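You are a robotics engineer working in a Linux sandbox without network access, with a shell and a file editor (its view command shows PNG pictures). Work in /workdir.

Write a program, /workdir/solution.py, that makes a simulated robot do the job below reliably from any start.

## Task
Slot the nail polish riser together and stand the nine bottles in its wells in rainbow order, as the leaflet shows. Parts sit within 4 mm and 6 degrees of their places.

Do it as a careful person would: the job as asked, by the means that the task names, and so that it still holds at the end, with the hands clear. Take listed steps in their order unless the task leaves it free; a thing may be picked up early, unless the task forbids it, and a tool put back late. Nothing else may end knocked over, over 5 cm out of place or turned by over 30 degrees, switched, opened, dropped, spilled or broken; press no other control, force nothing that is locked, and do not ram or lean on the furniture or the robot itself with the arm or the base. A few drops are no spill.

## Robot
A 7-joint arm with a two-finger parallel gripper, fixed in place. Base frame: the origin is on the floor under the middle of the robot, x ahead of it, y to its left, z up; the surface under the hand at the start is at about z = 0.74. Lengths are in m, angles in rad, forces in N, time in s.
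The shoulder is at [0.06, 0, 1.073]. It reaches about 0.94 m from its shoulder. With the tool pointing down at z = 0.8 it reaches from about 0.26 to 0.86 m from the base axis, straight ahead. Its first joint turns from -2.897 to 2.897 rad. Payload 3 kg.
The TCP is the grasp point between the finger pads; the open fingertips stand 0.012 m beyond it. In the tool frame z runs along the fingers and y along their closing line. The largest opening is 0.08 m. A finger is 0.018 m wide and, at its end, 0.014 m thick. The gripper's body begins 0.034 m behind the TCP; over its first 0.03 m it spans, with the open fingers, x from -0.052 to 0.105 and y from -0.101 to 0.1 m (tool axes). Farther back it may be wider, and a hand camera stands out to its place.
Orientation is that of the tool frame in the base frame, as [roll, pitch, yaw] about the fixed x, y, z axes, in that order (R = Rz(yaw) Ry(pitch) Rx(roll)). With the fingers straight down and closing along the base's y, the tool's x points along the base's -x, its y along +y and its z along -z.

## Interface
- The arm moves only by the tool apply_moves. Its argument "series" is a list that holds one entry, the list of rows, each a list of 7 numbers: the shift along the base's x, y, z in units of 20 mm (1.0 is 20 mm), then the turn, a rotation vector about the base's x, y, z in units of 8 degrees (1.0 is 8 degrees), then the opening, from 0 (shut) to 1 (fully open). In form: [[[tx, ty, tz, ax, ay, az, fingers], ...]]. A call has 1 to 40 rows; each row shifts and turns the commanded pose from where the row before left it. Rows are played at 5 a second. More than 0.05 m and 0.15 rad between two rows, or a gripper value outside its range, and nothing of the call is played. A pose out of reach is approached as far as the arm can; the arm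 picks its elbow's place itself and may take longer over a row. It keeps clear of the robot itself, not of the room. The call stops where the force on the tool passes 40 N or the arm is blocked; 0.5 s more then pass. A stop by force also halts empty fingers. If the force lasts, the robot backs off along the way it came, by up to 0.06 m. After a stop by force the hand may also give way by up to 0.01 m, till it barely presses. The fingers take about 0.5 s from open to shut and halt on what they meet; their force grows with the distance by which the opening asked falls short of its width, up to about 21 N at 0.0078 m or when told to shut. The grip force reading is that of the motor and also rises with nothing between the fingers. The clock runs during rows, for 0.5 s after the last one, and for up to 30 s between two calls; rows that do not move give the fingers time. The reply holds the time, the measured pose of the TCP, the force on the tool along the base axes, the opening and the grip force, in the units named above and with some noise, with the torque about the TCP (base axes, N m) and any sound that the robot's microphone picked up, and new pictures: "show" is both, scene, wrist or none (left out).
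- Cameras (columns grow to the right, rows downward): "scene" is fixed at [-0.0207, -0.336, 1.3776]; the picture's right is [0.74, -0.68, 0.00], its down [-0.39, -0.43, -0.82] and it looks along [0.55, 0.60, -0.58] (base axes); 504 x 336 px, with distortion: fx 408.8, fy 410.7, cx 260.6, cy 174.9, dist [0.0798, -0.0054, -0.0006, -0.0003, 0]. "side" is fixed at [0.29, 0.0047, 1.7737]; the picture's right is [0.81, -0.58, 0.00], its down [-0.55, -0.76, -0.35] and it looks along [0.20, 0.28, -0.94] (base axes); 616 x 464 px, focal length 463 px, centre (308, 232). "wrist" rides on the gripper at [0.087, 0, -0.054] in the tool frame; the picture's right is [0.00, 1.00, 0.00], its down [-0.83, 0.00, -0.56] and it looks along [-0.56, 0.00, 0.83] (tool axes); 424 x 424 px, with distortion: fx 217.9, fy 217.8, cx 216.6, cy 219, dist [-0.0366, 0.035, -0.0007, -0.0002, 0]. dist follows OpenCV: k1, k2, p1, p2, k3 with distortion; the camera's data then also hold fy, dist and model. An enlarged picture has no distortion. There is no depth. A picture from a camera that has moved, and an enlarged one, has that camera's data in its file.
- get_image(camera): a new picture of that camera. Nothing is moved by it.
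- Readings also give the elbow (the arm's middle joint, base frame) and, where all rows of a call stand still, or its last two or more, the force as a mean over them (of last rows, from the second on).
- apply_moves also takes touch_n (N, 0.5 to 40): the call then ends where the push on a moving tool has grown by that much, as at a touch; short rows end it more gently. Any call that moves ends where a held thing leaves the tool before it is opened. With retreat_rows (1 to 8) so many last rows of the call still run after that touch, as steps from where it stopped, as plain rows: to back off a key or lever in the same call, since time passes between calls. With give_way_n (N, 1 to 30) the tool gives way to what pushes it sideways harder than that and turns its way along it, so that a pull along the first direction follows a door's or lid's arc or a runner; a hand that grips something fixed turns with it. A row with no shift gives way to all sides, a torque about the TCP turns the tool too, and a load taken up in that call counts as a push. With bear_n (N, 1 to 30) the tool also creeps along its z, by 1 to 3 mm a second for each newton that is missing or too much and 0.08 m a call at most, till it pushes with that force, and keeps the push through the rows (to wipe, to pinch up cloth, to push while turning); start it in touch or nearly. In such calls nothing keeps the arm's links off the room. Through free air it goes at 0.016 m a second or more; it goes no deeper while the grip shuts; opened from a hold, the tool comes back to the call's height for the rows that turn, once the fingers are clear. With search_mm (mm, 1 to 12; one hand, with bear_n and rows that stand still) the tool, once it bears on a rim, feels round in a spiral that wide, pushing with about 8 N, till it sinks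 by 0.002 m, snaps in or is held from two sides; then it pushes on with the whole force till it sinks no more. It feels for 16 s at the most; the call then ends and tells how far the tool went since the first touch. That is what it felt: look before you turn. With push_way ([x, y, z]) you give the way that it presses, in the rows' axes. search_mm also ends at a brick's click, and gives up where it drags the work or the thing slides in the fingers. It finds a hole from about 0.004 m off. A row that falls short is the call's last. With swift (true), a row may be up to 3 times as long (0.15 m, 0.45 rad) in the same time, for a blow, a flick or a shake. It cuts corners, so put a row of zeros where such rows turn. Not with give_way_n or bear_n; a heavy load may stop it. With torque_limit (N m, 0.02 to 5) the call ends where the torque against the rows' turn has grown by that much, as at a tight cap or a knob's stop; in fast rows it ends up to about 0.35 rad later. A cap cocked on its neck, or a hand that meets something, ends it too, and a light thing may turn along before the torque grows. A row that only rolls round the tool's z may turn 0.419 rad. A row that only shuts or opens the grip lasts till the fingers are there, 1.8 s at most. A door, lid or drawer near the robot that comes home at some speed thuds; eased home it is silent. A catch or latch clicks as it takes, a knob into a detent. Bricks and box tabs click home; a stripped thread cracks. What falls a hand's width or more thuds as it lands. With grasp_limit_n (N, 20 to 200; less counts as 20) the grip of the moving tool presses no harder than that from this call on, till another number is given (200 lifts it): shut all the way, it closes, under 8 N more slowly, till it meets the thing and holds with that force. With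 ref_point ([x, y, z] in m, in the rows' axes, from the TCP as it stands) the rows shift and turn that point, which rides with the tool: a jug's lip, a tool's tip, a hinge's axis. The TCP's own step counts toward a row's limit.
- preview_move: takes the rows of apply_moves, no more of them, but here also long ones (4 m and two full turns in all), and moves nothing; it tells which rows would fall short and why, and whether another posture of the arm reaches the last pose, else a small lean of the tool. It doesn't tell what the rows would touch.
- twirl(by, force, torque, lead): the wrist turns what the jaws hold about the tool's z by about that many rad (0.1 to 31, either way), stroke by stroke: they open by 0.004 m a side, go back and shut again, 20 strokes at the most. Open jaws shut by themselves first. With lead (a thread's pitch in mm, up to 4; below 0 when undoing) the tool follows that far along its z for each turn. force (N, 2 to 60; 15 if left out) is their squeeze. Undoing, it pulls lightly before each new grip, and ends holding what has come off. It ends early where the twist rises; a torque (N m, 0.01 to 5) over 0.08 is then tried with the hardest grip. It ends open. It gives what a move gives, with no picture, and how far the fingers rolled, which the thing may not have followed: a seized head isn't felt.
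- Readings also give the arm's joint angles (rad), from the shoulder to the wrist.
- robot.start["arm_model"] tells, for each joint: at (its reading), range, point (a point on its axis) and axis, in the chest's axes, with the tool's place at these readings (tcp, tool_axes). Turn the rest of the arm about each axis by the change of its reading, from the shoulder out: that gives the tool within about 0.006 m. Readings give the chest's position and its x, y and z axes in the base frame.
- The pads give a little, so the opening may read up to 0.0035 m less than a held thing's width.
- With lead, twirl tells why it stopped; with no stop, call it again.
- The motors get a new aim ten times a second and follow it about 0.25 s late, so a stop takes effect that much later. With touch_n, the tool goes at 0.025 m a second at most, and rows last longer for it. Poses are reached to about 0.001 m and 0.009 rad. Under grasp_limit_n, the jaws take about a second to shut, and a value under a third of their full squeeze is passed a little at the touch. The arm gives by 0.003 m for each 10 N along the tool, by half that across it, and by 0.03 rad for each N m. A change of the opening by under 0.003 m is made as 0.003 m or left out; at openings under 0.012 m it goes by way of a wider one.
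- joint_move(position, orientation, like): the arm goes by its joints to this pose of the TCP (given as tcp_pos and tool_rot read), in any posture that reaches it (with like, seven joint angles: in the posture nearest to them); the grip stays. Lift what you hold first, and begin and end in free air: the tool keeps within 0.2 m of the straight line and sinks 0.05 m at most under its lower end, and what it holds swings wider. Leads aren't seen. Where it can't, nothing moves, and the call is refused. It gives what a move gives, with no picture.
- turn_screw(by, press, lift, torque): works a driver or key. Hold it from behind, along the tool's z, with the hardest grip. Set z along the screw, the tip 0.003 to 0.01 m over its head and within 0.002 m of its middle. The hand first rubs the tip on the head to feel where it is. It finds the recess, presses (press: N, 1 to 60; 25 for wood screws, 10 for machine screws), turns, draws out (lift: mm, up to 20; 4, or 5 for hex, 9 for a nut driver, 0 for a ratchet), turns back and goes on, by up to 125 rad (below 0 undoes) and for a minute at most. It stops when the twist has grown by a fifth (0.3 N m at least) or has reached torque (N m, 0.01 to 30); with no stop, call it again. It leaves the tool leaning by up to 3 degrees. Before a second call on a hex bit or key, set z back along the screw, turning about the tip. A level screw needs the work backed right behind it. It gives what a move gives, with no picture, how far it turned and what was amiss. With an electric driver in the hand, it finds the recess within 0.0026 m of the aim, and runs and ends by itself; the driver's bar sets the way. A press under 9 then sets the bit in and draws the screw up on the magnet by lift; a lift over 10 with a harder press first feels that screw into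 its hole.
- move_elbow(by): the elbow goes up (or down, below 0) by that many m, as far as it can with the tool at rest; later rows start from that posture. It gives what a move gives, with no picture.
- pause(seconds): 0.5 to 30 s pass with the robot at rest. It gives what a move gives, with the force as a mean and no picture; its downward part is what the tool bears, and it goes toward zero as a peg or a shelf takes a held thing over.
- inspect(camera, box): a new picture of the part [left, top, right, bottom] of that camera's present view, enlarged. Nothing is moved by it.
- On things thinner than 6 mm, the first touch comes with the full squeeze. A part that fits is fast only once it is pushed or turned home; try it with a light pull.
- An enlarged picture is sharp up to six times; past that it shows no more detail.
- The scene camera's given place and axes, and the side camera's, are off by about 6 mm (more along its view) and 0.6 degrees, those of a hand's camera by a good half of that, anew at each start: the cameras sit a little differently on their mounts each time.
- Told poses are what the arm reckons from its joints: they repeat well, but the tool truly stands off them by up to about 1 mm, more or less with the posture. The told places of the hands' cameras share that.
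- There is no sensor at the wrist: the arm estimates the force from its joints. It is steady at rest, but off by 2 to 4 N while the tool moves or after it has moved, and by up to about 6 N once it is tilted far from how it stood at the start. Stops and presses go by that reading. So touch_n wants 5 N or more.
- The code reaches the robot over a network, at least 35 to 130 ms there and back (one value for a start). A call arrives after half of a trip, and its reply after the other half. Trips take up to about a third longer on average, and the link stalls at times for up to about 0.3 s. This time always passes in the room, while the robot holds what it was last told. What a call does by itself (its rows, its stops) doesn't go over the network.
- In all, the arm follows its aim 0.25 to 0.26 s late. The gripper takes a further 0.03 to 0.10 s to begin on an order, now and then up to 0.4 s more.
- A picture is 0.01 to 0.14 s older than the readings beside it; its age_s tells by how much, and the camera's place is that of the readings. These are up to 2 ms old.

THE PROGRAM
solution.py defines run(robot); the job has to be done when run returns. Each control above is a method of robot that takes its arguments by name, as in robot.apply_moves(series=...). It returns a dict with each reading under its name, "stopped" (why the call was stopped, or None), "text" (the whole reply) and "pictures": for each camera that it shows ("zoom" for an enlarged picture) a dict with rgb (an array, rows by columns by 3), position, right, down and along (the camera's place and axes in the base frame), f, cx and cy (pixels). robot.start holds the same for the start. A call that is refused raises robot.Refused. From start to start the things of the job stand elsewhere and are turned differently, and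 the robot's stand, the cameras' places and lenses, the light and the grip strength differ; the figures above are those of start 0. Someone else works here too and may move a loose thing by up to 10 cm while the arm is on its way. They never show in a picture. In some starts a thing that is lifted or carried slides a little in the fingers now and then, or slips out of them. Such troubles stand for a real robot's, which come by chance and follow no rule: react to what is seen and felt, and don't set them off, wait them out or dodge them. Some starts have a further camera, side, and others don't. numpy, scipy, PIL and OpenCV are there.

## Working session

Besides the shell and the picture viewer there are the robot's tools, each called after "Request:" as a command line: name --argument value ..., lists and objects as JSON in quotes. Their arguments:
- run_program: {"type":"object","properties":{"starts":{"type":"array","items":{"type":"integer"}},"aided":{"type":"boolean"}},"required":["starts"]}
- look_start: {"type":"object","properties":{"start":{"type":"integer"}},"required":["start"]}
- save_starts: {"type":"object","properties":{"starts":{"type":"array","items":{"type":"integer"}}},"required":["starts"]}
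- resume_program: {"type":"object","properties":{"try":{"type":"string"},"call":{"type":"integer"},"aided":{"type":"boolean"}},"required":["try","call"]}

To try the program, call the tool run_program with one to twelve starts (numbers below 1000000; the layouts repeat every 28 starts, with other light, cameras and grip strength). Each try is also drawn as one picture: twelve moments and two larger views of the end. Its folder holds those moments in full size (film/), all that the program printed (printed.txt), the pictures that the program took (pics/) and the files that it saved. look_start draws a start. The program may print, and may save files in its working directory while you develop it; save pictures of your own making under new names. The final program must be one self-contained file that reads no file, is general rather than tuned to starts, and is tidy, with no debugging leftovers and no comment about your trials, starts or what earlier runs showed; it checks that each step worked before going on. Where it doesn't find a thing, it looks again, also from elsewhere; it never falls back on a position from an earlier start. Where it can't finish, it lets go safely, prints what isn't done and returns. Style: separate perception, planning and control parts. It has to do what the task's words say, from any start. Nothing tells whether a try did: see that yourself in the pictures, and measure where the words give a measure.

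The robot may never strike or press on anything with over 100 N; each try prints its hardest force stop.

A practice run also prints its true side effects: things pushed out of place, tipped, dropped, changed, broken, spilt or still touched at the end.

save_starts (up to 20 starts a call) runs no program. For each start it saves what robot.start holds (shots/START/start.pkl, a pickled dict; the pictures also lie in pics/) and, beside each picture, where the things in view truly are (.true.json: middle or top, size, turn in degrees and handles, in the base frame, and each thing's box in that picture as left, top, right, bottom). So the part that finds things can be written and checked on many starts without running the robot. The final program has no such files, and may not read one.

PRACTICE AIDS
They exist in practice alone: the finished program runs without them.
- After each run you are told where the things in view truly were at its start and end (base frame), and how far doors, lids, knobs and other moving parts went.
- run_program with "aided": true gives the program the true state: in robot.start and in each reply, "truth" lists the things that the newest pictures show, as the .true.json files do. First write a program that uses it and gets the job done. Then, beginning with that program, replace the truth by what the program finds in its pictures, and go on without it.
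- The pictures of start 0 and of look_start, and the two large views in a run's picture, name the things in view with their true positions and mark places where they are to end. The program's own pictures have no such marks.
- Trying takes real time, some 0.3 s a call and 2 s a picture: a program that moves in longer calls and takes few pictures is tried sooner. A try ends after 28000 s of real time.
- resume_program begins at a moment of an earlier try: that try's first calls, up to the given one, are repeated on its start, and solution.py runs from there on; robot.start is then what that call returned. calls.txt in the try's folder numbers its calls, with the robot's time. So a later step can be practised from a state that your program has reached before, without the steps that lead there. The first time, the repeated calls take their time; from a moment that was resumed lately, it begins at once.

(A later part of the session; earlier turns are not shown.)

```bash
cd /workdir; cat src/45_plan.py
```

```text
HOVER = 80 * MM                     # the hand looks at a part, or at its place, from this far above it
CRUISE_Z = FELT_Z + BOTTLE_HEIGHT + 15 * MM    # fingers and load cross the table at this height at least
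EYE = np.array([87, 0, -54]) * MM   # the camera's place on the hand
ROOMY = 12 * MM                     # more clearance than this is no better


class Space:
    """Tells how far the hand, the arm and a load stay from the given things and from the surroundings."""

    def __init__(self, world, things):
        self.world, self.things = world, things
        self.points = np.vstack([moved(thing.pose, thing.shape.skin) for thing in things] + [np.zeros((0, 3))])

    def near(self, point, radius):
        return self.points[(np.abs(self.points - point) < radius).all(1)]

    def hand(self, tool, opening):
        solids = hand_solids(round(opening / MM))
        corners = moved(tool, np.vstack([solid.corners for solid in solids]))
        if room_at(corners, self.world.floor).min() < 0.9 * MM:
            return -1.0
        local = moved(inverse(tool), self.points)
        local = local[(np.abs(local[:, :2]) < 0.14).all(1) & (local[:, 2] < 0.045)]
        gaps = [solid.gap(local).min(initial=np.inf) for solid in solids]
        return min(*gaps, room_at(corners, [self.world.leaflet]).min() - 8 * MM)

    def forearm(self, joints):
        along = np.linspace(joints[3], joints[4], 6)
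        gaps = [np.linalg.norm(self.near(point, 0.1) - point, axis=1).min(initial=np.inf) for point in along]
        return min(*gaps, room_at(along, self.world.floor + [self.world.leaflet]).min()) - 75 * MM

    def sight(self, tool, target):
        """How far the line from the hand's camera to just short of the target passes from everything."""
        eye = moved(tool, EYE)
        line = eye + np.outer(np.linspace(0.1, 0.7, 9), target - eye)
        return np.linalg.norm(self.near(line[4], 0.08)[:, None] - line, axis=-1).min(initial=np.inf)

    def load(self, part):
        return min(room_at(self.near(part.middle, part.shape.radius + 30 * MM), [part]).min(initial=np.inf),
                   room_at(moved(part.pose, part.shape.corners), [self.world.leaflet]).min())

    def pins(self, part):
        """Whether another part lies on this one or stands over it, so that it can't be lifted."""
        parts = Space(self.world, [thing for thing in self.things if thing not in self.world.clutter.values()])
        rooms = [parts.load(part.at(shifted(part.pose, UP * lift))) for lift in (0, 10 * MM, 25 * MM, 50 * MM)]
        return min(rooms) < min(rooms[0], 0) - 2.5 * MM


@dataclass(eq=False)
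class Grip:
    """A way to hold a part: the hand's pose in the part's frame, the width between the pads, and a cost."""
    pose: np.ndarray
    width: float
    cost: float


def tip_grip(edge, heading, pitch, width, cost):
    """A slanted grip with the fingertips' lower edge at this point; in mm and degrees."""
    pose = tool_pose((0, 0, 0), heading * DEG, pitch * DEG)
    return Grip(shifted(pose, (np.array(edge) - pose[:3, :3] @ (-9, 0, 12)) * MM), width * MM, cost)


def panel_grips():
    """By the faces of the high end; lying, by the sides of the highest tab, or from its foot to a lower tab."""
    standing = [Grip(tool_pose((0, y * MM, z * MM), heading * DEG, pitch * DEG), 8 * MM, cost + abs(pitch) / 30)
                for y, z, heading, cost in ((36, 74, 90, 0), (50, 78, 90, 0.5), (36, 74, -90, 2))
                for pitch in (0, -15, 15, -30, 30)]
    by_tab = [tip_grip((side * depth, 50, z), heading, pitch, 16, 5 - depth)
              for side, heading in ((-1, 180), (1, 0)) for depth in (2.8, 1.5, 0.2)
              for pitch, z in ((-45, 92.5), (-55, 95.5), (-62, 98.7), (-90, 103.5))]
    across = [Grip(pose_of((0, y, height / 2), (0, side * np.pi / 2, 0)) @ tool_pose(UP * (12 - depth) * MM, heading * DEG),
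                   height, 7 - depth)
              for y, height in zip(STEP_Y[:2], TREAD_Z + TAB_HEIGHT)
              for side in (-1, 1) for heading in (-90, 90) for depth in (2.8, 0.2)]
    return standing + by_tab + across


def shelf_grips():
    """Across its width from above; by the web between two wells when it is far off; or by an end, to turn it over."""
    level = [Grip(tool_pose((x * MM, 0, BOARD + abs(pitch) / 15 * MM), 0, pitch * DEG), 46 * MM, (x / 45) ** 2 + abs(pitch) / 30)
             for x in (0, -20, 20, -40, 40, -60, 60, -85, 85) for pitch in (0, -12, 12, -24, 24, -36, 36)]
    by_web = [tip_grip((x, y, 8.5), 90, pitch, 31, 5) for x in (-30, 30) for y, pitch in ((3.6, 32), (1.3, 40), (-0.8, 48))]
    by_end = [tip_grip((96, 0, z), heading, pitch, 46, 7) for z, heading, pitch in ((2.5, 0, 45), (13.5, 180, -135))]
    on_edge = [Grip(pose_of(UP * BOARD / 2, (side * np.pi / 2, 0, 0)) @ tip_grip((96, 0, 0), 0, 45, 0, 0).pose, BOARD, 7)
               for side in (-1, 1)]
    return level + by_web + by_end + on_edge


def bottle_grips():
    """By the cap, from above or at a slant that lets it be picked up lying and put down standing; or by the body."""
    steep = [Grip(tool_pose((0, 0, 68 * MM), 0, pitch * DEG), 17.5 * MM, abs(pitch) / 30) for pitch in (0, -10, 10, -22, 22)]
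    slanted = [Grip(tool_pose((np.sign(pitch) * 3 * MM, 0, 65 * MM), 0, pitch * DEG), 17.5 * MM, 1)
               for pitch in (-35, 35, -42, 42, -50, 50, -58, 58, -66, 66)]
    by_body = [Grip(tool_pose((side * 3 * MM, 0, 22 * MM), 0, side * 90 * DEG), 30 * MM, 3) for side in (-1, 1)]
    return steep + slanted + by_body


GRIPS = {PANEL: panel_grips(), SHELF: shelf_grips(), BOTTLE: bottle_grips()}
# The ways to set a part down: as it goes into the riser, and in between when it has to be turned for that.
UPRIGHT = {shape: [flat_pose(0, 0, 0, yaw * DEG) for yaw in range(0, turn, 45)]
           for shape, turn in ((PANEL, 360), (SHELF, 180), (BOTTLE, 45))}
SIDEWAYS = {shape: [flat_pose(0, 0, 0, yaw * DEG) @ resting(shape, 0, side) for yaw in range(0, 360, 45) for side in sides]
            for shape, sides in ((PANEL, (-90, 90)), (SHELF, (90,)), (BOTTLE, (90,)))}


@dataclass
class Stance:
    """The hand at a part: the part's pose, the hand's pose, how far the fingers open there, and a cost."""
    part: np.ndarray
    tool: np.ndarray
    opening: float
    cost: float


def spun(shape, poses):
    """The (cost, pose) pairs with all their twins; a twin costs the more, the farther it is turned."""
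    turning = 0.3 * (shape is BOTTLE)
    return [(cost + turning * (1 - twin[0, 0]), pose @ twin) for cost, pose in poses for twin in twins(shape)]


def best_stance(reach, space, shape, poses, grip, margins):
    """Of the part's (cost, pose) pairs, the one at which the hand has this grip most easily; None if it can't."""
    options = []
    for cost, pose in spun(shape, poses):
        tool = pose @ grip.pose
        lean = np.arccos(np.clip(-tool[2, 2], -1, 1))
        if lean < 68 * DEG and abs(tool[2, 1]) < 0.5:
            options.append((cost + lean / (60 * DEG) + 5 * abs(tool[2, 1]), pose, tool))
    if not options:
        return None
    spare, joints = reach.solve([shifted(tool, UP * lift) for lift in (0, HOVER) for _, _, tool in options])
    spare = spare.reshape(2, -1).min(0)
    costs = np.array([option[0] for option in options]) + 2 * ramp(spare, 0.25, 0)
    best = None
    for i in [i for i in np.argsort(costs) if spare[i] > 0][:60]:
        if best and costs[i] >= best.cost:
            break
        _, pose, tool = options[i]
        rooms = [min(space.hand(tool, grip.width + 2 * margin), margin + 4 * MM) for margin in margins]
        opening = grip.width + 2 * margins[np.argmax(rooms)]
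        room = min(max(rooms), space.forearm(joints[i]))
        if room > 1.5 * MM:
            room = min(room, *(space.hand(shifted(tool, UP * lift), opening) for lift in (15 * MM, 35 * MM, 60 * MM)))
        cost = costs[i] + 3 * ramp(room, min(ROOMY, max(margins) + 4 * MM), 0) ** 2
        cost += 2 * ramp(space.sight(tool, moved(pose, shape.middle)), 14 * MM, 4 * MM)
        if room > 1.5 * MM and (best is None or cost < best.cost):
            best = Stance(pose, tool, opening, cost)
    return best


def pick_stance(reach, space, part, grip):
    sunk = -room_at(moved(part.pose, part.shape.corners), space.world.floor).min()     # by an error of measurement
    pose = shifted(part.pose, UP * max(0, sunk))
    if part.shape is BOTTLE:
        heading = yaw_of(pose[:3, 2] if tilt_of(pose) > 5 * DEG else pose[:3, 3])
        pose = aligned(BOTTLE, pose, flat_pose(0, 0, 0, heading))
    return best_stance(reach, space, part.shape, [(0, pose)], grip, np.array([8, 6, 4, 2.5]) * MM)


def put_stance(reach, space, shape, goals, grip):
    return best_stance(reach, space, shape, goals, grip, [4 * MM])


@dataclass
class Move:
    """A part's way, in one grip, from where it is to its place or else to a free spot."""
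    part: Thing
    grip: Grip
    pick: Stance
    put: Stance
    cost: float
    place: Place = None
    setbacks: int = 0


def plan_move(reach, part, goals, space, tried=()):
    """The easiest move of the part to one of the (cost, pose) goals, or None."""
    if space.pins(part):
        return None
    best = None
    costs = {grip: grip.cost + 0.3 * tried.count((part.name, grip)) ** 2 for grip in GRIPS[part.shape]}
    for grip, cost in sorted(costs.items(), key=lambda entry: entry[1]):
        limit = best.cost if best else np.inf
        pick = pick_stance(reach, space, part, grip) if cost < limit else None
        put = put_stance(reach, space, part.shape, goals, grip) if pick and cost + pick.cost < limit else None
        if put and cost + pick.cost + put.cost < limit:
            best = Move(part, grip, pick, put, cost + pick.cost + put.cost)
    return best


def free_spots(world, part, rests=UPRIGHT, away_from=None):
    """(cost, pose) pairs at which the part can be set down on the felt or the table, well clear of all else."""
    grid = Grid(world.felt, (-0.44, 0.44), (-0.34, 0.14), 20 * MM)
    spots = grid.points(0).reshape(-1, 3)
    radii = np.linalg.norm(spots[:, :2], axis=1)
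    spots = spots[(radii > 0.38) & (radii < 0.74)]
    if away_from is not None:
        spots = spots[np.linalg.norm((spots - away_from.middle)[:, :2], axis=1) > 0.17]
    places = []
    for rest in rests[part.shape]:
        turned = flat_pose(0, 0, 0, yaw_of(world.felt[:3, 0])) @ rest
        outline = spots[:, None] + moved(turned, part.shape.skin[::len(part.shape.skin) // 40]) * (1, 1, 0)
        inset = world.felt_inset(outline)
        on_felt, on_table = inset.min(1) > 12 * MM, inset.max(1) < -12 * MM
        room = room_at(outline + UP * (FELT_Z + 8 * MM), world.things(without=[part])).min(1)
        room = np.minimum(room, room_at(outline + UP * (FELT_Z + 8 * MM), [world.base]).min(1) - 35 * MM)
        room = np.minimum(room, moved(inverse(world.felt), outline)[..., 1].min(1) - TABLE_Y[0])
        for i in np.flatnonzero((on_felt | on_table) & (room > 30 * MM)):
            pose = shifted(turned, spots[i] + UP * (FELT_Z if on_felt[i] else TABLE_Z))
            places.append((2 * ramp(room[i], 0.09, 0.03) + 2 * distance(pose, part.pose) + 0.3 * on_table[i], pose))
    chosen = []
    for cost, pose in sorted(places, key=lambda place: place[0]):
        if all(distance(pose, other) > 70 * MM or not np.allclose(pose[:3, :3], other[:3, :3]) for _, other in chosen):
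            chosen.append((cost, pose))
            if len(chosen) == 12 + 3 * len(rests[part.shape]):
                break
    return chosen


def poses_between(a, b, stride, swing):
    """Poses from after `a` to `b`, at most `stride` and about `swing` apart, turning within the wrist's range."""
    start, end = tool_angles(a), tool_angles(b)
    count = int(max(1, np.ceil(distance(a, b) / stride), np.ceil(np.abs(end - start).sum() / swing)))
    return [tool_pose(a[:3, 3] + t * (b[:3, 3] - a[:3, 3]), *(start + t * (end - start)))
            for t in np.arange(1, count + 1) / count]


class Planner:
    """Chooses what to move next and by which way, from what the world model holds."""

    def __init__(self, reach, world):
        self.reach, self.world = reach, world
        self.tried = []     # the (part name, grip) pairs used so far; the same again costs more

    def space(self, *without):
        return Space(self.world, self.world.things(without=without))

    def open_places(self):
        """The empty places of the leaflet's first step that isn't done."""
        for step in (PLACES[:2], PLACES[2:3], PLACES[3:4], PLACES[4:5], PLACES[5:8], PLACES[8:11], PLACES[11:]):
            if places := [place for place in step if place not in self.world.seated]:
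                return places
        return []

    def tasks(self):
        """The (part, place) pairs of which one is to be done next."""
        return [(part, place) for place in self.open_places() for part in self.world.loose() if place.takes(part)]

    def next_move(self):
        """The next move of the job, a move that makes it possible, or None."""
        tasks = self.tasks()
        move = None if self.world.seated else self.out_of_the_way()
        if move is None:
            moves = filter(None, (self.into_place(part, place, self.space(part)) for part, place in tasks))
            move = min(moves, key=lambda move: move.cost + 30 * self.overhang(move.place), default=None)
        for part, place in tasks:
            move = move or self.regrip(part, place, self.space(part)) or self.unblock(part, place)
        return move

    def overhang(self, place):
        """How far out on the raised side this place is, where the base lies across the felt's edge and can rock."""
        base = self.world.base
        inset = self.world.felt_inset(moved(base.pose @ place.pose, place.shape.middle))
        return max(0, inset if tilt_of(base.pose) > 1.5 * DEG else -inset)

    def seat_for(self, part, place):
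        """The place's seat as a list of goals, which is empty while a loose part lies in the way."""
        seat = self.world.seat(place)
        in_the_way = [other for other in self.world.loose() if other.name != part.name
                      and any(gap_between(part.at(shifted(seat, UP * lift)), other) < 0 for lift in (0, 40 * MM))]
        return [] if in_the_way else [(0, seat)]

    def into_place(self, part, place, space):
        move = plan_move(self.reach, part, self.seat_for(part, place), space, self.tried)
        if move:
            move.place = place
        return move

    def set_aside(self, part, space, away_from=None):
        return plan_move(self.reach, part, free_spots(self.world, part, away_from=away_from), space, self.tried)

    def regrip(self, part, place, space):
        """A move to a free spot from which the part can go on; it may have to be laid another way first."""
        onward = self.space(part)
        spots = [spot for spot in free_spots(self.world, part) if self.into_place(part.at(spot[1]), place, onward)]
        move = plan_move(self.reach, part, spots, space, self.tried)
        if move is None and tilt_of(part.pose) > 20 * DEG:
            turned = [spot for spot in free_spots(self.world, part, SIDEWAYS)
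                      if plan_move(self.reach, part.at(spot[1]), spots[:4], onward)]
            move = plan_move(self.reach, part, turned, space, self.tried)
        return move

    def unblock(self, part, place):
        """A move that takes away a loose part which keeps the hand from this one."""
        loose = [other for other in self.world.loose() if other is not part]
        bare = self.space(part, *loose)
        wish = self.into_place(part, place, bare) or self.regrip(part, place, bare)
        if wish is None:
            return None

        def room(other):
            space = Space(self.world, [other])
            return min(space.hand(wish.pick.tool, wish.pick.opening), space.hand(wish.put.tool, wish.put.opening),
                       space.load(part.at(shifted(part.pose, UP * 20 * MM))), space.load(part.at(wish.put.part)))

        for other in sorted(loose, key=room):
            move = self.set_aside(other, self.space(other), part) if room(other) < 40 * MM else None
            if move:
                return move
        return None

    def out_of_the_way(self):
        """A move for a part that would be much harder to get at once the riser stands beside it, or None."""
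        def effort(part, things):
            space = Space(self.world, things)
            stances = ((grip, pick_stance(self.reach, space, part, grip)) for grip in GRIPS[part.shape])
            return min((grip.cost + stance.cost for grip, stance in stances if stance), default=np.inf)

        base = self.world.base
        for part in self.world.loose():
            if part.shape is not PANEL and gap_between(part, base) < 0.1:
                before = PLACES[:4] if part.shape is SHELF else [place for place in PLACES if place.name != part.name]
                riser = [Thing(place.name, place.shape, base.pose @ place.pose) for place in before]
                if effort(part, [base] + riser) > effort(part, [base]) + 3:
                    if move := self.set_aside(part, self.space(part)):
                        return move
        return None

    def put_down(self, move):
        """Plans the second half of the move anew for the way its part is really held. Returns whether there is one."""
        world, space = self.world, self.space()
        grip = Grip(inverse(world.hold), move.grip.width, 0)
        if move.place and move.place not in self.open_places():
            return self.put_away(move)
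        goals = self.seat_for(move.part, move.place) if move.place else [(0, move.put.part)]
        put = put_stance(self.reach, space, move.part.shape, goals, grip)
        if put is None or not (move.place or space.load(move.part.at(put.part)) > 10 * MM):
            return self.put_away(move)
        move.put = put
        return True

    def put_away(self, move, away_from=None):
        """Sends the held part to a free spot instead. Returns whether there is one."""
        part, grip = move.part, Grip(inverse(self.world.hold), move.grip.width, 0)
        spots = [(cost + extra, pose) for rests, extra in ((UPRIGHT, 0), (SIDEWAYS, 3))
                 for cost, pose in free_spots(self.world, part, rests, away_from)]
        put = put_stance(self.reach, self.space(), part.shape, spots, grip)
        move.place, move.put = None, put or move.put
        return put is not None

    def are_free(self, poses, opening, margin, least_spare=-0.05):
        """For each pose, whether the arm reaches it and stays this far from everything, also a little lower."""
        space = self.space()
        spare, joints = self.reach.solve(poses)
        for pose, travel, links in zip(poses, spare, joints):
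            lower = shifted(pose, -UP * 15 * MM)
            load = self.world.load(lower)
            yield (travel >= least_spare and min(space.hand(lower, opening), space.forearm(links)) > margin
                   and (load is None or min(space.load(load), lowest_of(load) - FELT_Z) > margin))

    def path(self, start, end, opening):
        """Waypoints that lead up, across and down to `end`, level if the arm's reach allows; None if there is no way."""
        load = self.world.load(start)
        hanging = start[2, 3] - lowest_of(load) if load else 20 * MM
        lowest = CRUISE_Z + hanging if distance(start, end) > 30 * MM else 0
        low, high = (max(z, lowest) for z in sorted((start[2, 3], end[2, 3])))
        heights = [*np.arange(high, 1.25, 15 * MM), *np.arange(high, low - 1 * MM, -15 * MM), low]
        middle = (start[:3, 3] + end[:3, 3]) / 2
        detour = tool_pose((*unit(middle[:2]) * 0.52, 0), (tool_angles(start)[0] + tool_angles(end)[0]) / 2)
        least_spare = min(-0.05, *self.reach.solve([start])[0])
        for corners, height in itertools.product(([start, end], [start, detour, end]), heights):
            raised = [shifted(pose, UP * max(0, height - pose[2, 3])) for pose in corners]
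            poses = [pose for a, b in zip(raised, raised[1:]) for pose in poses_between(a, b, 30 * MM, 0.2)]
            if self.reach.solve(raised[:1])[0][0] >= least_spare and all(self.are_free(poses, opening, 8 * MM, least_spare)):
                return raised + [end]
        return None

    @staticmethod
    def resting_pose(tool):
        """A pose of the hand high in free air, on the side of the robot on which it is now."""
        return tool_pose((*unit(tool[:2, 3]) * 0.56, TABLE_Z + 0.34), yaw_of(tool[:3, 3]))

    def viewpoint(self, eye, target, away, heading, pitch):
        """A pose of the hand near this heading and pitch with `target` this far ahead of its camera, or None."""
        options = sorted(itertools.product((0, -30, 30, -60, 60), (0, -10, 10, -20, 20, -32, 32)),
                         key=lambda change: abs(change[0]) / 2 + abs(change[1]))
        poses = [tool_pose((0, 0, 0), heading + turn * DEG, pitch + lean * DEG) for turn, lean in options]
        poses = [shifted(pose, target - moved(pose @ eye, UP * away)) for pose in poses]
        poses = [pose for pose, spare in zip(poses, self.reach.solve(poses)[0]) if spare > 0.05 and pose[2, 3] > TABLE_Z + 0.17]
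        return next(itertools.compress(poses, self.are_free(poses, OPEN, 30 * MM)), None) if poses else None
```

```bash
cd /workdir; cat src/35_world.py; cat dev/replay.py; cat dev/build.sh
```

```text
@dataclass(eq=False)
class Place:
    """Where a part belongs, in the frame of the riser's base, how deep it goes in, and the places that it rests on."""
    name: str
    shape: Shape
    pose: np.ndarray
    depth: float
    rests_on: tuple = ()

    def takes(self, part):
        return part.shape is self.shape and (self.shape is not BOTTLE or part.name == self.name)


def leaflet_places():
    """The places in the leaflet's order: panels, shelves, then the bottles row by row from the top."""
    floor = BOARD - SLOT_DEPTH
    panels = tuple(Place(side + " panel", PANEL, pose_of((x, 0, floor)), SLOT_DEPTH)
                   for side, x in (("left", -SLOT_X), ("right", SLOT_X)))
    shelves = [Place(level + " shelf", SHELF, pose_of((0, y, floor + z)), TAB_HEIGHT, panels)
               for level, y, z in zip(("bottom", "middle", "top"), STEP_Y, TREAD_Z)]
    bottles = [Place(colour, BOTTLE, shelf.pose @ pose_of((x, 0, BOARD - WELL_DEPTH)), WELL_DEPTH, (shelf,))
               for row, shelf in zip(RAINBOW, reversed(shelves)) for colour, x in zip(row, WELL_X)]
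    return [*panels, *shelves, *bottles]


PLACES = leaflet_places()


class World:
    """What is believed about the table and everything on it, and how pictures keep that up to date."""

    def __init__(self, felt):
        self.set_felt(felt)
        self.base = Thing("base", BASE, felt, lost=True)
        self.parts = [Thing("panel %d" % i, PANEL, felt, lost=True) for i in (1, 2)]
        self.parts += [Thing("shelf %d" % i, SHELF, felt, lost=True) for i in (1, 2, 3)]
        self.parts += [Thing(colour, BOTTLE, felt, lost=True) for colour in COLOURS]
        self.clutter = {}
        self.seated = {}                       # the part in each place of the riser that is filled
        self.missed = []                       # the (part, pose) pairs at which a single look didn't show the part
        self.held, self.hold = None, None      # the part in the hand, and its pose in the tool frame

    def set_felt(self, felt):
        """Sets the felt's pose, and with it the floor of the work and the leaflet that leans behind it."""
        self.felt = felt
        self.floor = [Thing("felt", FELT, felt), Thing("table", Shape([box((-2e3, 2e3), (-2e3, 2e3), (-99, 0), 2e3)]), felt)]
        self.leaflet = Thing("leaflet", Shape([box((-450, 450), (0, 200), (0, 330), 500)]),
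                             felt @ pose_of((0, FELT_HALF[1] + 10 * MM, 0), (-25 * DEG, 0, 0)))

    def things(self, without=()):
        """Everything on the table whose place is known, but for what the hand holds."""
        return [thing for thing in [self.base] + self.parts + list(self.clutter.values())
                if not thing.lost and thing is not self.held and thing not in without]

    def load(self, tool):
        """The held part as it is with the hand at this pose, or None."""
        return self.held and self.held.at(tool @ self.hold)

    def missing(self):
        return [thing for thing in [self.base] + self.parts if thing.lost]

    def felt_inset(self, points):
        """How far inside the felt's edge these points lie."""
        return (FELT_HALF - np.abs(moved(inverse(self.felt), points)[..., :2])).min(-1)

    def riser(self):
        """The base and the parts that sit in their places on it, in the leaflet's order."""
        return [self.base] + [self.seated[place] for place in PLACES if place in self.seated]

    def loose(self):
        riser = self.riser()
        return [part for part in self.things(without=riser) if part in self.parts]

    def carriers(self, place):
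        """The (place, part) pairs that a part rests on in this place."""
        return [(other, self.seated[other]) for other in place.rests_on if other in self.seated]

    def bears(self, place):
        """Whether another part rests on the one in this place."""
        return any(place in other.rests_on for other in self.seated)

    def seat(self, place):
        """The pose that a part gets in this place, going by the parts that carry it."""
        nominal = self.base.pose @ place.pose
        seats = [aligned(part.shape, part.pose, nominal) @ inverse(other.pose) for other, part in self.carriers(place)]
        if len(seats) != 2:
            return seats[0] @ place.pose if seats else nominal
        left, right = (moved(seat @ place.pose, (x, 0, TAB_HEIGHT / 2)) for seat, x in zip(seats, (-SLOT_X, SLOT_X)))
        across, up = unit(right - left), nominal[:3, 2]
        return frame_of((left + right) / 2 - up * TAB_HEIGHT / 2, across, np.cross(up, across), up)

    def note_places(self):
        """Notes which parts sit in their places. A part that bears another one can't have left its place."""
        for place in [place for place in PLACES if not self.bears(place)]:
            self.seated.pop(place, None)
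            seat = self.seat(place)
            for part in self.things() if len(self.carriers(place)) == len(place.rests_on) else ():
                if place.takes(part) and distance(part.pose, seat) < 4.5 * MM:
                    if mismatch(part.shape, part.pose, seat)[1] < 7 * DEG:
                        self.seated[place] = part

    def take(self, part, tool, grip):
        """Notes that the hand has closed on a part, which the pads centre between them."""
        self.held, self.hold = part, inverse(grip)
        self.hold[[0, 2], 3] = (inverse(tool) @ aligned(part.shape, part.pose, tool @ self.hold))[[0, 2], 3]

    def measure(self, part, views, spread, margin=-0.05, by_colour=True):
        """Fits a part near where it is believed to be. Returns whether it is there; None if it is out of sight.

        `margin`: by how much the fit has to be better than the least that a true one of its shape is.
        """
        others = self.things(without=[part])
        result = refit(part, views, others, spread)
        if result.count < 25:
            return None
        there = result.match > part.shape.match + margin
        if there and by_colour and part.shape is BOTTLE:
            there = bottle_colours(part.at(result.pose), views, others)[0] > 0.2
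        if there:
            part.pose = result.pose
        return bool(there)

    def measure_hold(self, view):
        """Fits the held part in the hand, where it may have slid or swung. Returns whether it is there."""
        def attempt(part, slide, spread):
            guess = part.at(shifted(part.pose, -UP * slide * MM))
            return fit(guess, [view], self.things(), spread, view.tool, held=True)

        self.held.pose = view.tool @ self.hold
        best = attempt(self.held, 0, (1.5, 0.4, 1, 0.5, 1.5, 0.5))
        if best.count < 50:
            return True                     # mostly hidden; the fingers' width tells that it is there
        results = []
        if best.match < 0.8:
            results += [attempt(self.held, slide, (4, 0.5, 4, 0.7, 6, 0.7)) for slide in (0, 7, 14, 21)]
        if max(result.match for result in [best] + results) < (0.8 if self.held.shape is SHELF else 0.7):
            results += [attempt(guess, 8, (12, 1, 12, 2, 25, 2)) for guess in look_alikes(self.held)]
        best = max([best] + [result for result in results if result.count > 50 and result.match > best.match + 0.05],
                   key=lambda result: result.match)
        # A bottle's cap is centred better by the pads than by a picture, which only tells whether it has slid.
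        change = np.linalg.norm(moved(best.pose - self.held.pose, self.held.shape.corners), axis=1).max()
        if best.match > 0.6 and (self.held.shape is not BOTTLE or change > 2.5 * MM):
            self.held.pose, self.hold = best.pose, inverse(view.tool) @ best.pose
        return best.match > 0.6

    def measure_riser(self, views, spread):
        """As `measure`, for the base and everything that sits on it, as one."""
        members = self.riser()
        riser = joined("riser", members)
        result = refit(riser, views, self.things(without=members), spread)
        if result.count < 25:
            return None
        there = result.match > riser.shape.match
        shift, turn = mismatch(BASE, result.pose, riser.pose)
        swayed = len(self.seated) <= 2 and (shift > 2.5 * MM or turn > 1.5 * DEG)     # as panels do without a shelf
        if swayed or not there:
            bare = refit(self.base, views, self.things(), spread)
            if bare.match > BASE.match and bare.count > 40:
                result, there = bare, True
        if there:
            self.carry_along(members, result.pose)
        return bool(there)

    @staticmethod
    def carry_along(members, pose):
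        change = pose @ inverse(members[0].pose)
        for member in members:
            member.pose = change @ member.pose

    def miss(self, part):
        part.lost = True
        self.missed.append((part, part.pose))

    def false_alarms(self, part):
        """How often the part has been missed at the very place at which a search has found it since."""
        return sum(other is part and distance(pose, part.pose) < 5 * MM for other, pose in self.missed)

    def review(self, view):
        """Marks as lost every loose part that this view ought to show well, and doesn't."""
        for part in self.loose():
            outline, pose = Outline(view, part, self.things(without=[part])), part.pose
            if len(outline) > 0.5 * outline.possible and outline.scale.mean() > 0.6 / MM and self.false_alarms(part) < 2:
                if self.measure(part, [view], (1.5, 1.5, 1, 0.5, 0.5, 0.5)) is False:
                    self.miss(part)
                elif distance(part.pose, pose) < 4 * MM:
                    part.pose = pose        # one look from the side tells less than the looks that found it

    def recheck(self, views):
        """Measures the parts anew in these views, and marks as lost those that are no longer there."""
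        if not self.base.lost and self.measure_riser(views, (4, 4, 1, 1, 1, 2)) is False:
            self.base.lost = True
        for part in self.loose():
            part.lost = self.measure(part, views, (3, 3, 2, 2, 2, 2)) is False
        for place in reversed(PLACES if not self.base.lost else []):
            if place in self.seated and not self.bears(place):
                if self.measure(self.seated[place], views, (1, 1, 1, 1, 1, 1), margin=-0.1) is False:
                    self.seated.pop(place).lost = True
        self.note_places()

    def inspect(self, views):
        """As `recheck`, in views of the riser. While it is being built, its base may rock and its panels may lean."""
        for member in self.riser() if len(self.seated) <= 5 else ():
            self.measure(member, views, (3, 3, 3, 3, 3, 3))
        self.recheck(views)

    def find_base(self, views):
        """Looks for the bare base anywhere; or, with what was fitted to it, round about where it was."""
        members = self.riser()
        others = self.things(without=members)
        if not self.seated:
            poses = [aligned(BASE, pose, flat_pose(0, 0, 0, yaw_of(pose[:3, 3]) - np.pi / 2))
                     for pose in find_parts(BASE, views, self.felt, others, 1)]
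        else:
            empty = [member for member in members if member.shape is not BOTTLE]
            risers = [joined("riser", things) for things in {tuple(members), tuple(empty)}]
            fits = [fit(riser.at(shifted(riser.pose, (*shift, 0))), views[-2:], others, (14, 14, 2, 1, 1, 8))
                    for riser in risers for shift in itertools.product(np.arange(-90, 91, 45) * MM, repeat=2)]
            fits = [result for result in fits if result.match > 0.6 and result.count > 100]
            poses = [max(fits, key=lambda result: result.match).pose] if fits else []
        for pose in poses:
            self.carry_along(members, pose)
            self.base.lost = False

    def find_first_base(self, views):
        """Looks for the base in one view at a time, as views don't agree before their camera is calibrated."""
        for view in views:
            if self.base.lost:
                self.find_base([view])

    def find_surroundings(self, views):
        self.set_felt(fit(self.floor[0], views, [self.base], (8, 8, 0, 0, 0, 1.2)).pose)
        if cloth := find_cloth(views, self.felt):
            self.clutter["cloth"] = cloth

    def find_in_places(self, views):
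        """Looks for lost parts that have dropped into a place of the riser or onto its rim."""
        for place, rim in itertools.product(PLACES, (False, True)):
            carriers = self.carriers(place)
            others = self.things(without=[self.base] + [carrier for _, carrier in carriers])
            for part in self.missing() if place not in self.seated and len(carriers) == len(place.rests_on) else ():
                guess = part.at(shifted(self.seat(place), UP * place.depth * rim))
                if part.shape is place.shape and not overlaps(guess, others):
                    if self.measure(guess, views, (2, 2, 3, 3, 3, 2), margin=0) and not overlaps(guess, others):
                        part.pose, part.lost = guess.pose, False
                        others.append(part)
                        self.note_places()

    def find(self, views, thorough=False):
        """Looks for the lost things in these views; if `thorough`, also for fallen ones and on top of the riser."""
        if self.base.lost:
            self.find_base(views)
        if thorough and not self.base.lost:
            self.find_in_places(views)
        levels = [FELT_Z - 2 * MM] + [FELT_Z + z for z in (BOARD, *(TREAD_Z + 22 * MM)) if thorough]
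        for odd, shape in itertools.product((False, True)[:1 + thorough], (SHELF, PANEL)):
            wanted = [part for part in self.missing() if part.shape is shape]
            others = self.things(without=self.clutter.values())
            poses = find_parts(shape, views, self.felt, others, len(wanted), levels[:3] if odd else levels, odd) if wanted else []
            for part, pose in zip(wanted, poses):
                part.pose, part.lost = pose, False
            if shape is PANEL and len(poses) == 2 and (holder := holder_under(poses)) is not None:
                self.clutter["holder"] = Thing("holder", HOLDER, holder)
        for bottle in self.missing():
            pose = find_bottle(bottle.name, views, self.felt, self.things(), levels) if bottle.shape is BOTTLE else None
            if pose is not None:
                bottle.pose, bottle.lost = pose, False
        self.note_places()
"""Replays a final-build try from its saved pictures: python dev/replay.py RUN START [n pictures]"""
import sys,glob,json,pickle,os
import numpy as np, cv2
from scipy.spatial.transform import Rotation
run,start=sys.argv[1],sys.argv[2]; limit=int(sys.argv[3]) if len(sys.argv)>3 else 999
src=open(f'/workdir/runs/{run}/solution.py').read()+open('/workdir/dev/trace.py').read()
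G={'__name__':'sol'}
import types; mod=types.ModuleType('sol'); sys.modules['sol']=mod; G=mod.__dict__
exec(compile(src,'sol','exec'),G)
pics=sorted(glob.glob(f'/workdir/runs/{run}/pics/*_zoom.png'),key=lambda f:int(f.split('/')[-1].split('_')[0]))
calls=[l.split() for l in open(f'/workdir/runs/{run}/calls.txt')]
class Robot:
    class Refused(Exception): pass
    start=pickle.load(open(f'/workdir/shots/{start}/start.pkl','rb'))
    n=0; k=0
    def pic(s):
        f=pics[s.k]; p=json.load(open(f[:-4]+'.json')); p['rgb']=cv2.imread(f)[...,::-1].copy(); return p
    def job(s):
        f=sys._getframe()
        while not isinstance(f.f_locals.get('self'),G['Job']): f=f.f_back
        return f.f_locals['self']
    def check(s,name):
        if s.k>=min(limit,len(pics)) or calls[s.n][3]!=name: raise RuntimeError('replay ends at call %d picture %d'%(s.n+1,s.k))
        s.n+=1; return float(calls[s.n-1][1])
    def apply_moves(s,series,**kw):
        t=s.check('apply_moves'); J=s.job(); A=J.arm
        pose=G['camera_pose'](s.pic())@G['inverse'](A.eye) if calls[s.n][3]=='inspect' else A.aim
        w=A.opening if A.opening>0 else J.move.grip.width
        stop='touch' if kw.get('touch_n') in (6,7,14) else None
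        if calls[s.n][3]=='pause': stop,w='slipped',0.0
        Q=lambda:{'joint angles':[0,0,2.0*(s.n+1<len(calls) and calls[s.n+1][3]=='joint_move' and calls[s.n][3]=='apply_moves' or s.n+2<len(calls) and calls[s.n+2][3]=='joint_move' and calls[s.n][3]=='inspect'),0,0,0,0]}
        s.last=dict(tcp_pos=pose[:3,3],tool_rot=Rotation.from_matrix(pose[:3,:3]).as_euler('xyz'),width=w,stopped=None,clock=t,**Q())
        if os.environ.get('V'): print(s.n,len(series[0]),'rows ->',A.aim[:3,3].round(3),(G['tool_angles'](A.aim)/G['DEG']).round(),'bearing %.0f'%np.degrees(np.arctan2(A.aim[1,3],A.aim[0,3])),'spare',J.planner.reach.solve([A.aim])[0].round(2),flush=True)
        return dict(tcp_pos=pose[:3,3],tool_rot=Rotation.from_matrix(pose[:3,:3]).as_euler('xyz'),width=w,stopped=stop,clock=t,**Q())
    def pause(s,**kw):
        s.check('pause'); return s.last
    def joint_move(s,**kw):
        s.check('joint_move'); return dict(s.last,**{'joint angles':[0]*7})
    def inspect(s,**kw):
        t=s.check('inspect'); p=s.pic(); s.k+=1
        return dict(pictures=dict(zoom=p),clock=t)
os.chdir(f'/workdir/runs/{run}')
G['run'](Robot())
#!/bin/bash
cd /workdir
if [ "$1" = final ]; then cat src/*.py > solution.py; else cat src/*.py dev/trace.py > solution.py; fi
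python -c "import ast;ast.parse(open('solution.py').read())" && python -m pyflakes solution.py 2>/dev/null | head
```

```bash
cd /workdir; ls runs/034_start181 | head -20; cat runs/034_start181/printed.txt; sed -n 55,95p runs/034_start181/calls.txt; grep -n -i "stop\|force" runs/034_start181/calls.txt | head
```

```text
calls.txt
film
film.png
pics
printed.txt
solution.py
trace.pkl
trace.txt
Setback: shelf 2 lies a little differently
The riser is built and the nine bottles stand in rainbow order.
55 160.4 s apply_moves
56 160.5 s inspect
57 161.9 s apply_moves
58 164.4 s apply_moves
59 164.5 s inspect
60 166.1 s apply_moves
61 167.8 s apply_moves
62 167.9 s inspect
63 171.4 s apply_moves
64 171.5 s inspect
65 174.6 s apply_moves
66 174.7 s inspect
67 186.5 s apply_moves
68 186.7 s inspect
69 192.1 s apply_moves
70 192.2 s inspect
71 196.7 s apply_moves
72 200.3 s apply_moves
73 200.4 s inspect
74 205.1 s apply_moves
75 205.2 s inspect
76 206.6 s apply_moves
77 207.8 s apply_moves
78 211.3 s apply_moves
79 211.4 s inspect
80 214.8 s apply_moves
81 214.9 s inspect
82 216.2 s apply_moves
83 218.9 s apply_moves
84 219.0 s inspect
85 220.5 s apply_moves
86 222.1 s apply_moves
87 222.3 s inspect
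88 228.3 s apply_moves
89 228.4 s inspect
90 231.6 s apply_moves
91 231.7 s inspect
92 241.2 s apply_moves
93 241.3 s inspect
94 246.0 s apply_moves
95 246.1 s inspect
```

```bash
cd /workdir; wc -l runs/034_start181/trace.txt; cut -c1-200 runs/034_start181/trace.txt | sed -n 1,140p
```

```text
214 runs/034_start181/trace.txt
   2     6 JOINT MOVE [0. 0. 0. 0. 0. 0. 0.] -> [0 0 0 0 0 0 0] None [0. 0. 0.] held None
  10    23 JOINT MOVE [0. 0. 0. 0. 0. 0. 0.] -> [0 0 0 0 0 0 0] None [0. 0. 0.] held None
  20    44 JOINT MOVE [0. 0. 0. 0. 0. 0. 0.] -> [0 0 0 0 0 0 0] None [0. 0. 0.] held None
  22    52   riser True m 0.89 n 1148 [-9.   3.5 -5.7  0.1  0.5  0.6] 
  22    52 find -> missing []
  26    76   riser True m 0.84 n 844 [ 0.6 -0.2  1.  -0.1 -0.  -0.2] 
  26    76 find -> missing []
  26    76 surveyed; mount [-2.6  3.   4.3 -0.3  0.8 -0.2] real 31s
  26    76 PICK panel 2 -> left panel cost 0.2 at [0.557 0.315 0.802] tilt 0 pick [45.  0.  0.] put [46.  0. -0.] open 20 real 49s
  28   107   measure panel 2 True m 0.82 n 189 [ 1.8 -0.6 -1.2  0.3  0.2 -0. ] 
  30   112   measure panel 2 True m 0.79 n 153 [ 0.1 -0.2  0.1 -0.4 -0.2 -0.1] 
  32   115 PUT panel 2 -> left panel
  34   120   hold True m 0.48 n 138 [-0.3 -1.9  0.3  0.   0.4 -0.7] 
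  34   120   riser True m 0.96 n 60 [ 1.3 -0.5 -0.8 -0.2  0.4  0.5] 
  36   124   hold True m 0.85 n 130 [-0.  -0.5  0.  -0.3  0.   0.3] 
  36   124   riser True m 0.99 n 45 [ 0.2 -0.3 -0.1 -0.  -0.   0. ] 
  39   128   hold True m 0.86 n 131 [ 0.  -0.1 -0.1 -0.1 -0.   0.1] 
  39   128   PRESS 7 height -0.7 [-0.5  0.9 -1.1  0.3  0.  -0.1]
  42   131   riser True m 0.98 n 63 [-0.3  0.3 -0.1 -0.   0.  -0. ] 
  42   131   measure panel 2 True m 0.81 n 189 [-0.7  1.3 -0.8  0.7 -0.1 -0.1] 
  46   138   riser True m 0.82 n 695 [-0.  0. -0. -0. -0. -0.] 
  46   138 INSPECTED 2 views; base tilt 0.5  | left panel [-0.6  0.5 -0.9  0.2 -0.3  0. ] 1
  46   138 PICK panel 1 -> right panel cost 0.1 at [0.594 0.28  0.798] tilt 0 pick [45. -0. -0.] put [46. -0.  0.] open 24 real 55s
  48   145   measure panel 1 True m 0.87 n 176 [ 1.4 -1.9  2.9 -0.7  0.3  1.4] 
  50   150   measure panel 1 True m 0.80 n 146 [ 0.2 -0.7  0.3 -0.5 -0.1 -0.1] 
  52   153 PUT panel 1 -> right panel
  54   156   hold True m 0.45 n 139 [-0.5 -1.9 -0.3  0.   0.9 -0.7] 
  54   156   riser True m 0.88 n 59 [ 0.9 -2.2  0.1  0.  -0.1  0.2] 
  56   160   hold True m 0.86 n 121 [ 0.  -0.4 -0.  -0.3 -0.1  0.3] 
  56   160   riser True m 0.98 n 45 [-0.2  0.2  0.   0.  -0.  -0. ] 
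  59   164   hold True m 0.81 n 124 [-0.  -0.1  0.1 -0.   0.3  0. ] 
  59   164   PRESS 7 height 1.3 [-0.5  0.5  0.4 -0.7 -0.   0. ]
  62   168   riser True m 0.96 n 57 [-0.   0.1  0.1  0.  -0.   0. ] 
  62   168   measure panel 1 True m 0.82 n 189 [-0.5  1.1  0.2  0.   0.  -0.1] 
  66   175   riser True m 0.76 n 933 [ 0.  0. -0. -0. -0. -0.] 
  66   175 INSPECTED 2 views; base tilt 0.3  | left panel [-0.5  0.4 -0.9  0.1 -0.1  0. ] | right panel [-0.3  0.4 -0.1 -0.4  0.  -0.2] 2
  66   175 PICK shelf 2 -> bottom shelf cost 0.7 at [0.022 0.613 0.751] tilt 7 pick [123.   0.  -7.] put [136.  -0.  -0.] open 62 real 64s
  68   187   measure shelf 2 True m 0.57 n 210 [ 1.9  0.5 -3.7  0.9 -0.   0.1] 
  70   192   measure shelf 2 True m 0.77 n 127 [ 0.   0.9 -0.2  5.9 -0.1 -0. ] 
  70   192 SETBACK shelf 2 lies a little differently
  71   197 PICK shelf 2 -> bottom shelf cost 0.2 at [0.021 0.615 0.747] tilt 0 pick [123.   0.   0.] put [136.  -0.  -0.] open 62 real 68s
  73   200   measure shelf 2 True m 0.94 n 210 [ 0.4  0.4 -0.6  0.  -0.1  0. ] 
  75   205   measure shelf 2 True m 0.70 n 107 [-0.3 -0.3  0.4  0.  -0.  -0. ] 
  77   208 PUT shelf 2 -> bottom shelf
  79   211   hold True m 0.89 n 134 [ 0.2 -2.3  0.2  0.3  0.2 -0.3] 
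  79   211   riser True m 0.81 n 80 [-0.8  0.7 -0.3 -0.6 -0.3  0.2] 
  79   211   measure panel 1 True m 0.71 n 36 [-0.  0.  0. -0.  0.  0.] 
  81   215   hold True m 0.93 n 135 [ 0.  -0.1 -0.  -0.1  0.   0.1] 
  81   215   riser True m 0.88 n 36 [-0.2  0.1  0.  -0.1  0.   0.1] 
  84   219   hold True m 0.91 n 119 [-0.1  0.1 -0.  -0.1 -0.1  0.1] 
  84   219   PRESS 7 height 1.0 [ 1.8 -0.4  0.5 -0.4 -0.1 -0.2]
  87   222   riser True m 0.80 n 196 [-0.1  0.2 -0.3  0.1  0.2 -0.1] 
  87   222   measure shelf 2 True m 0.97 n 178 [-0.5  0.  -0.2  0.  -0.2 -0.1] 
  91   232   riser True m 0.83 n 1207 [ 0.  -0.   0.1 -0.  -0.  -0. ] 
  91   232 INSPECTED 2 views; base tilt 0.2  | left panel [ 0.7 -0.4 -0.4 -0.5 -0.3  0.1] | right panel [ 0.2 -0.1 -0.1 -0.5  0.2 -0.2] | bottom shelf [ 0.4  0.2 -0.3  0.3  0.2  0.1] 3
  91   232 PICK shelf 3 -> middle shelf cost 1.7 at [0.209 0.595 0.755] tilt 0 pick [138.  -0.   0.] put [136.  -0.   0.] open 51 real 75s
  93   241   measure shelf 3 True m 0.95 n 189 [-0.5  1.7 -0.3 -0.1 -0.5  0.2] 
  95   246   measure shelf 3 True m 0.96 n 134 [-0.2  0.5 -0.1 -0.   0.1  0. ] 
  97   249 PUT shelf 3 -> middle shelf
  99   252   hold True m 0.88 n 130 [ 0.7 -2.2 -0.4  0.2  0.5 -0.2] 
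  99   252   riser True m 0.87 n 51 [-0.5  1.4 -0.1 -0.  -0.1  0.4] 
 101   255   hold True m 0.93 n 130 [-0.2 -0.3  0.3 -0.  -0.2 -0.1] 
 101   255   riser True m 0.96 n 83 [ 0.1 -0.2 -0.3 -0.1 -0.1 -0.2] 
 104   259   hold True m 0.96 n 130 [-0.1  0.   0.  -0.   0.1 -0. ] 
 104   259   PRESS 7 height 0.2 [ 0.7  0.   0.2  0.1 -0.  -0.2]
 107   263   riser True m 0.87 n 267 [ 0.  -0.2  0.1  0.  -0.1 -0.1] 
 107   263   measure shelf 3 True m 0.95 n 165 [ 0.6  0.4 -0.1  0.   0.  -0.2] 
 107   263 PICK shelf 1 -> top shelf cost 3.2 at [0.173 0.837 0.755] tilt 0 pick [-45.  24.  -0.] put [-44.  24.  -0.] open 62 real 78s
 109   268 JOINT MOVE [0. 0. 0. 0. 0. 0. 0.] -> [0 0 0 0 0 0 0] None [0. 0. 0.] held None
 111   276   measure shelf 1 True m 0.96 n 210 [-0.2 -2.5 -1.1  0.2 -0.8  0. ] 
 113   281   measure shelf 1 True m 0.99 n 121 [-0.4 -0.8  0.   0.  -0.1  0.1] 
 115   284 PUT shelf 1 -> top shelf
 117   288   hold True m 0.90 n 107 [ 0.1 -2.2  0.1  0.2 -0.   0.2] 
 117   288   riser True m 0.92 n 203 [ 0.4 -2.8 -0.6  0.7 -0.3 -0.2] 
 119   291   hold True m 0.92 n 107 [ 0.  -0.3 -0.  -0.  -0.   0.2] 
 119   291   riser True m 0.93 n 206 [-0.4 -0.6  0.2  0.  -0.  -0. ] 
 122   295   hold True m 0.98 n 107 [ 0. -0. -0. -0. -0.  0.] 
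 122   295   PRESS 7 height 0.5 [-0.5  0.6  0.4 -0.  -0.  -0. ]
 125   299   riser True m 0.95 n 253 [ 0.3  0.4 -0.   0.  -0.   0. ] 
 125   299   measure shelf 1 True m 0.97 n 178 [-0.3  1.1 -0.  -0.1  0.1  0. ] 
 125   299 PICK red -> red cost 0.1 at [0.342 0.463 0.784] tilt 0 pick [69. -0.  0.] put [-29.  -0.   0.] open 34 real 80s
 127   305   measure red True m 0.86 n 138 [ 0.2 -0.   1.2  0.   0.   0. ] 
 129   310   measure red True m 0.89 n 137 [ 0.  -0.6  0.6  0.   0.   0. ] 
 132   314 PUT red -> red
 134   319   hold True m 0.77 n 105 [0. 0. 0. 0. 0. 0.] 
 134   319   riser True m 0.86 n 546 [0.4 1.3 0.5 0.2 0.1 0.1] 
 134   319   measure shelf 1 True m 0.95 n 94 [-0.1 -0.  -0.  -0.  -0.   0. ] 
 136   323   hold True m 0.76 n 108 [0. 0. 0. 0. 0. 0.] 
 136   323   riser True m 0.93 n 397 [ 0.1 -0.3 -0.  -0.1 -0.   0. ] 
 136   323   measure shelf 1 True m 0.98 n 60 [ 0.  -0.1  0.  -0.   0.   0. ] 
 139   327   hold True m 0.45 n 83 [0. 0. 0. 0. 0. 0.] 
 139   327   PRESS 7 height -0.4 [-0.7  0.5 -0.5 -0.2 -0.1 -0. ]
 142   330   riser True m 0.85 n 574 [-0.1  0.3 -0.   0.1  0.1 -0. ] 
 142   330   measure red True m 0.84 n 114 [-0.3 -0.1 -0.  -0.   0.2 -0. ] 
 142   330 PICK orange -> orange cost 0.1 at [0.328 0.374 0.781] tilt 1 pick [49. -0.  0.] put [-14.  -1.   0.] open 34 real 82s
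 144   335   measure orange True m 0.90 n 137 [-0.4 -1.6 -0.9  0.   0.   0. ] 
 146   340   measure orange True m 0.88 n 138 [ 0.2  0.  -1.3  0.   0.   0. ] 
 148   343 PUT orange -> orange
 150   347   hold True m 0.79 n 107 [0. 0. 0. 0. 0. 0.] 
 150   347   riser True m 0.85 n 701 [ 0.9 -0.1 -0.3 -0.1 -0.1  0. ] 
 150   347   measure shelf 1 True m 0.52 n 147 [ 0.  -0.2  0.1  0.   0.2  0.1] 
 152   351   hold True m 0.79 n 113 [0. 0. 0. 0. 0. 0.] 
 152   351   riser True m 0.89 n 404 [-0.6 -0.5  0.4  0.   0.1  0.1] 
 152   351   measure shelf 1 True m 0.61 n 92 [ 0.2  0.1 -0.  -0.  -0.  -0. ] 
 155   356   hold True m 0.75 n 89 [0. 0. 0. 0. 0. 0.] 
 155   356   PRESS 7 height 1.1 [ 0.1  0.9  1.   0.2 -0.1 -0. ]
 158   360   riser True m 0.85 n 683 [ 0.4  0.4 -0.5  0.  -0.1 -0.1] 
 158   360   measure orange True m 0.92 n 113 [ 0.5 -0.2  0.3 -0.   0.4  0. ] 
 158   360 PICK yellow -> yellow cost 0.2 at [0.38  0.407 0.788] tilt 1 pick [77.  0. -1.] put [-13.  -0.   0.] open 34 real 86s
 160   364   measure yellow True m 0.91 n 137 [ 1.2 -3.5 -0.7  0.   0.   0. ] 
 162   370   measure yellow True m 0.88 n 137 [ 0.5  0.2 -1.   0.   0.   0. ] 
 164   372 PUT yellow -> yellow
 166   377   hold True m 0.53 n 116 [0. 0. 0. 0. 0. 0.] 
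 166   377   riser True m 0.86 n 575 [-0.2 -0.4  0.3  0.1  0.1 -0. ] 
 166   377   measure shelf 1 True m 0.52 n 131 [-0.1 -0.2 -0.   0.   0.1  0. ] 
 168   381   hold True m 0.81 n 108 [0. 0. 0. 0. 0. 0.] 
 168   381   riser True m 0.90 n 326 [-0.1 -0.  -0.1 -0.1 -0.   0.1] 
 168   381   measure shelf 1 True m 0.99 n 50 [ 0.1  0.2  0.  -0.  -0.   0. ] 
 171   385   hold True m 0.78 n 88 [0. 0. 0. 0. 0. 0.] 
 171   385   PRESS 7 height 1.1 [ 0.1  0.2  1.   0.  -0.   0. ]
 174   389   riser True m 0.86 n 560 [ 0.3  0.4  0.1  0.1 -0.  -0.1] 
 174   389   measure yellow True m 0.92 n 114 [ 0.4 -0.6  0.3 -0.1  0.3  0. ] 
 174   389 PICK green -> green cost 0.8 at [0.46  0.405 0.787] tilt 2 pick [56.  2.  0.] put [ 1. -1.  0.] open 34 real 90s
 176   395   measure green True m 0.84 n 138 [ 1.1 -2.3  0.   0.   0.   0. ] 
 178   400   measure green True m 0.81 n 138 [ 0.2 -0.1 -0.4  0.   0.   0. ] 
 180   403 PUT green -> green
 182   407   hold True m 0.55 n 113 [-0.1 -1.7  0.   1.1 -0.3 -0. ] 
 182   407   riser True m 0.83 n 666 [-0.2  0.7  0.  -0.1  0.2  0. ] 
 182   407   measure shelf 3 True m 0.49 n 195 [-0.   0.  -0.1  0.  -0.   0. ] 
 184   413   hold True m 0.78 n 107 [ 0.  0.  0. -0.  0.  0.] 
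 184   413   riser True m 0.87 n 456 [-0.2 -0.5  0.2 -0.1  0.1  0.1] 
 184   413   measure shelf 3 True m 0.94 n 147 [-0.1  0.1  0.1  0.  -0.   0. ] 
 187   416   hold True m 0.47 n 87 [ 0.  0.  0. -0.  0.  0.] 
 187   416   PRESS 7 height 1.6 [ 0.8  0.5  1.5 -0.1 -0.2 -0. ]
 190   420   riser True m 0.80 n 733 [ 0.2  0.5 -0.2  0.  -0.  -0. ] 
 190   420   measure green True m 0.89 n 113 [ 0.5  1.9  0.5 -0.1  0.8  0. ] 
 190   420 PICK teal -> teal cost 1.0 at [0.413 0.45  0.785] tilt 1 pick [ 47. -10.   1.] put [ 31. -11.   0.] open 34 real 95s
 192   425   measure teal True m 0.89 n 138 [-0.5 -1.7  0.7  0.   0.   0. ] 
 194   430   measure teal True m 0.84 n 134 [-0.1 -0.3  0.   0.   0.   0. ] 
 196   433 PUT teal -> teal
```

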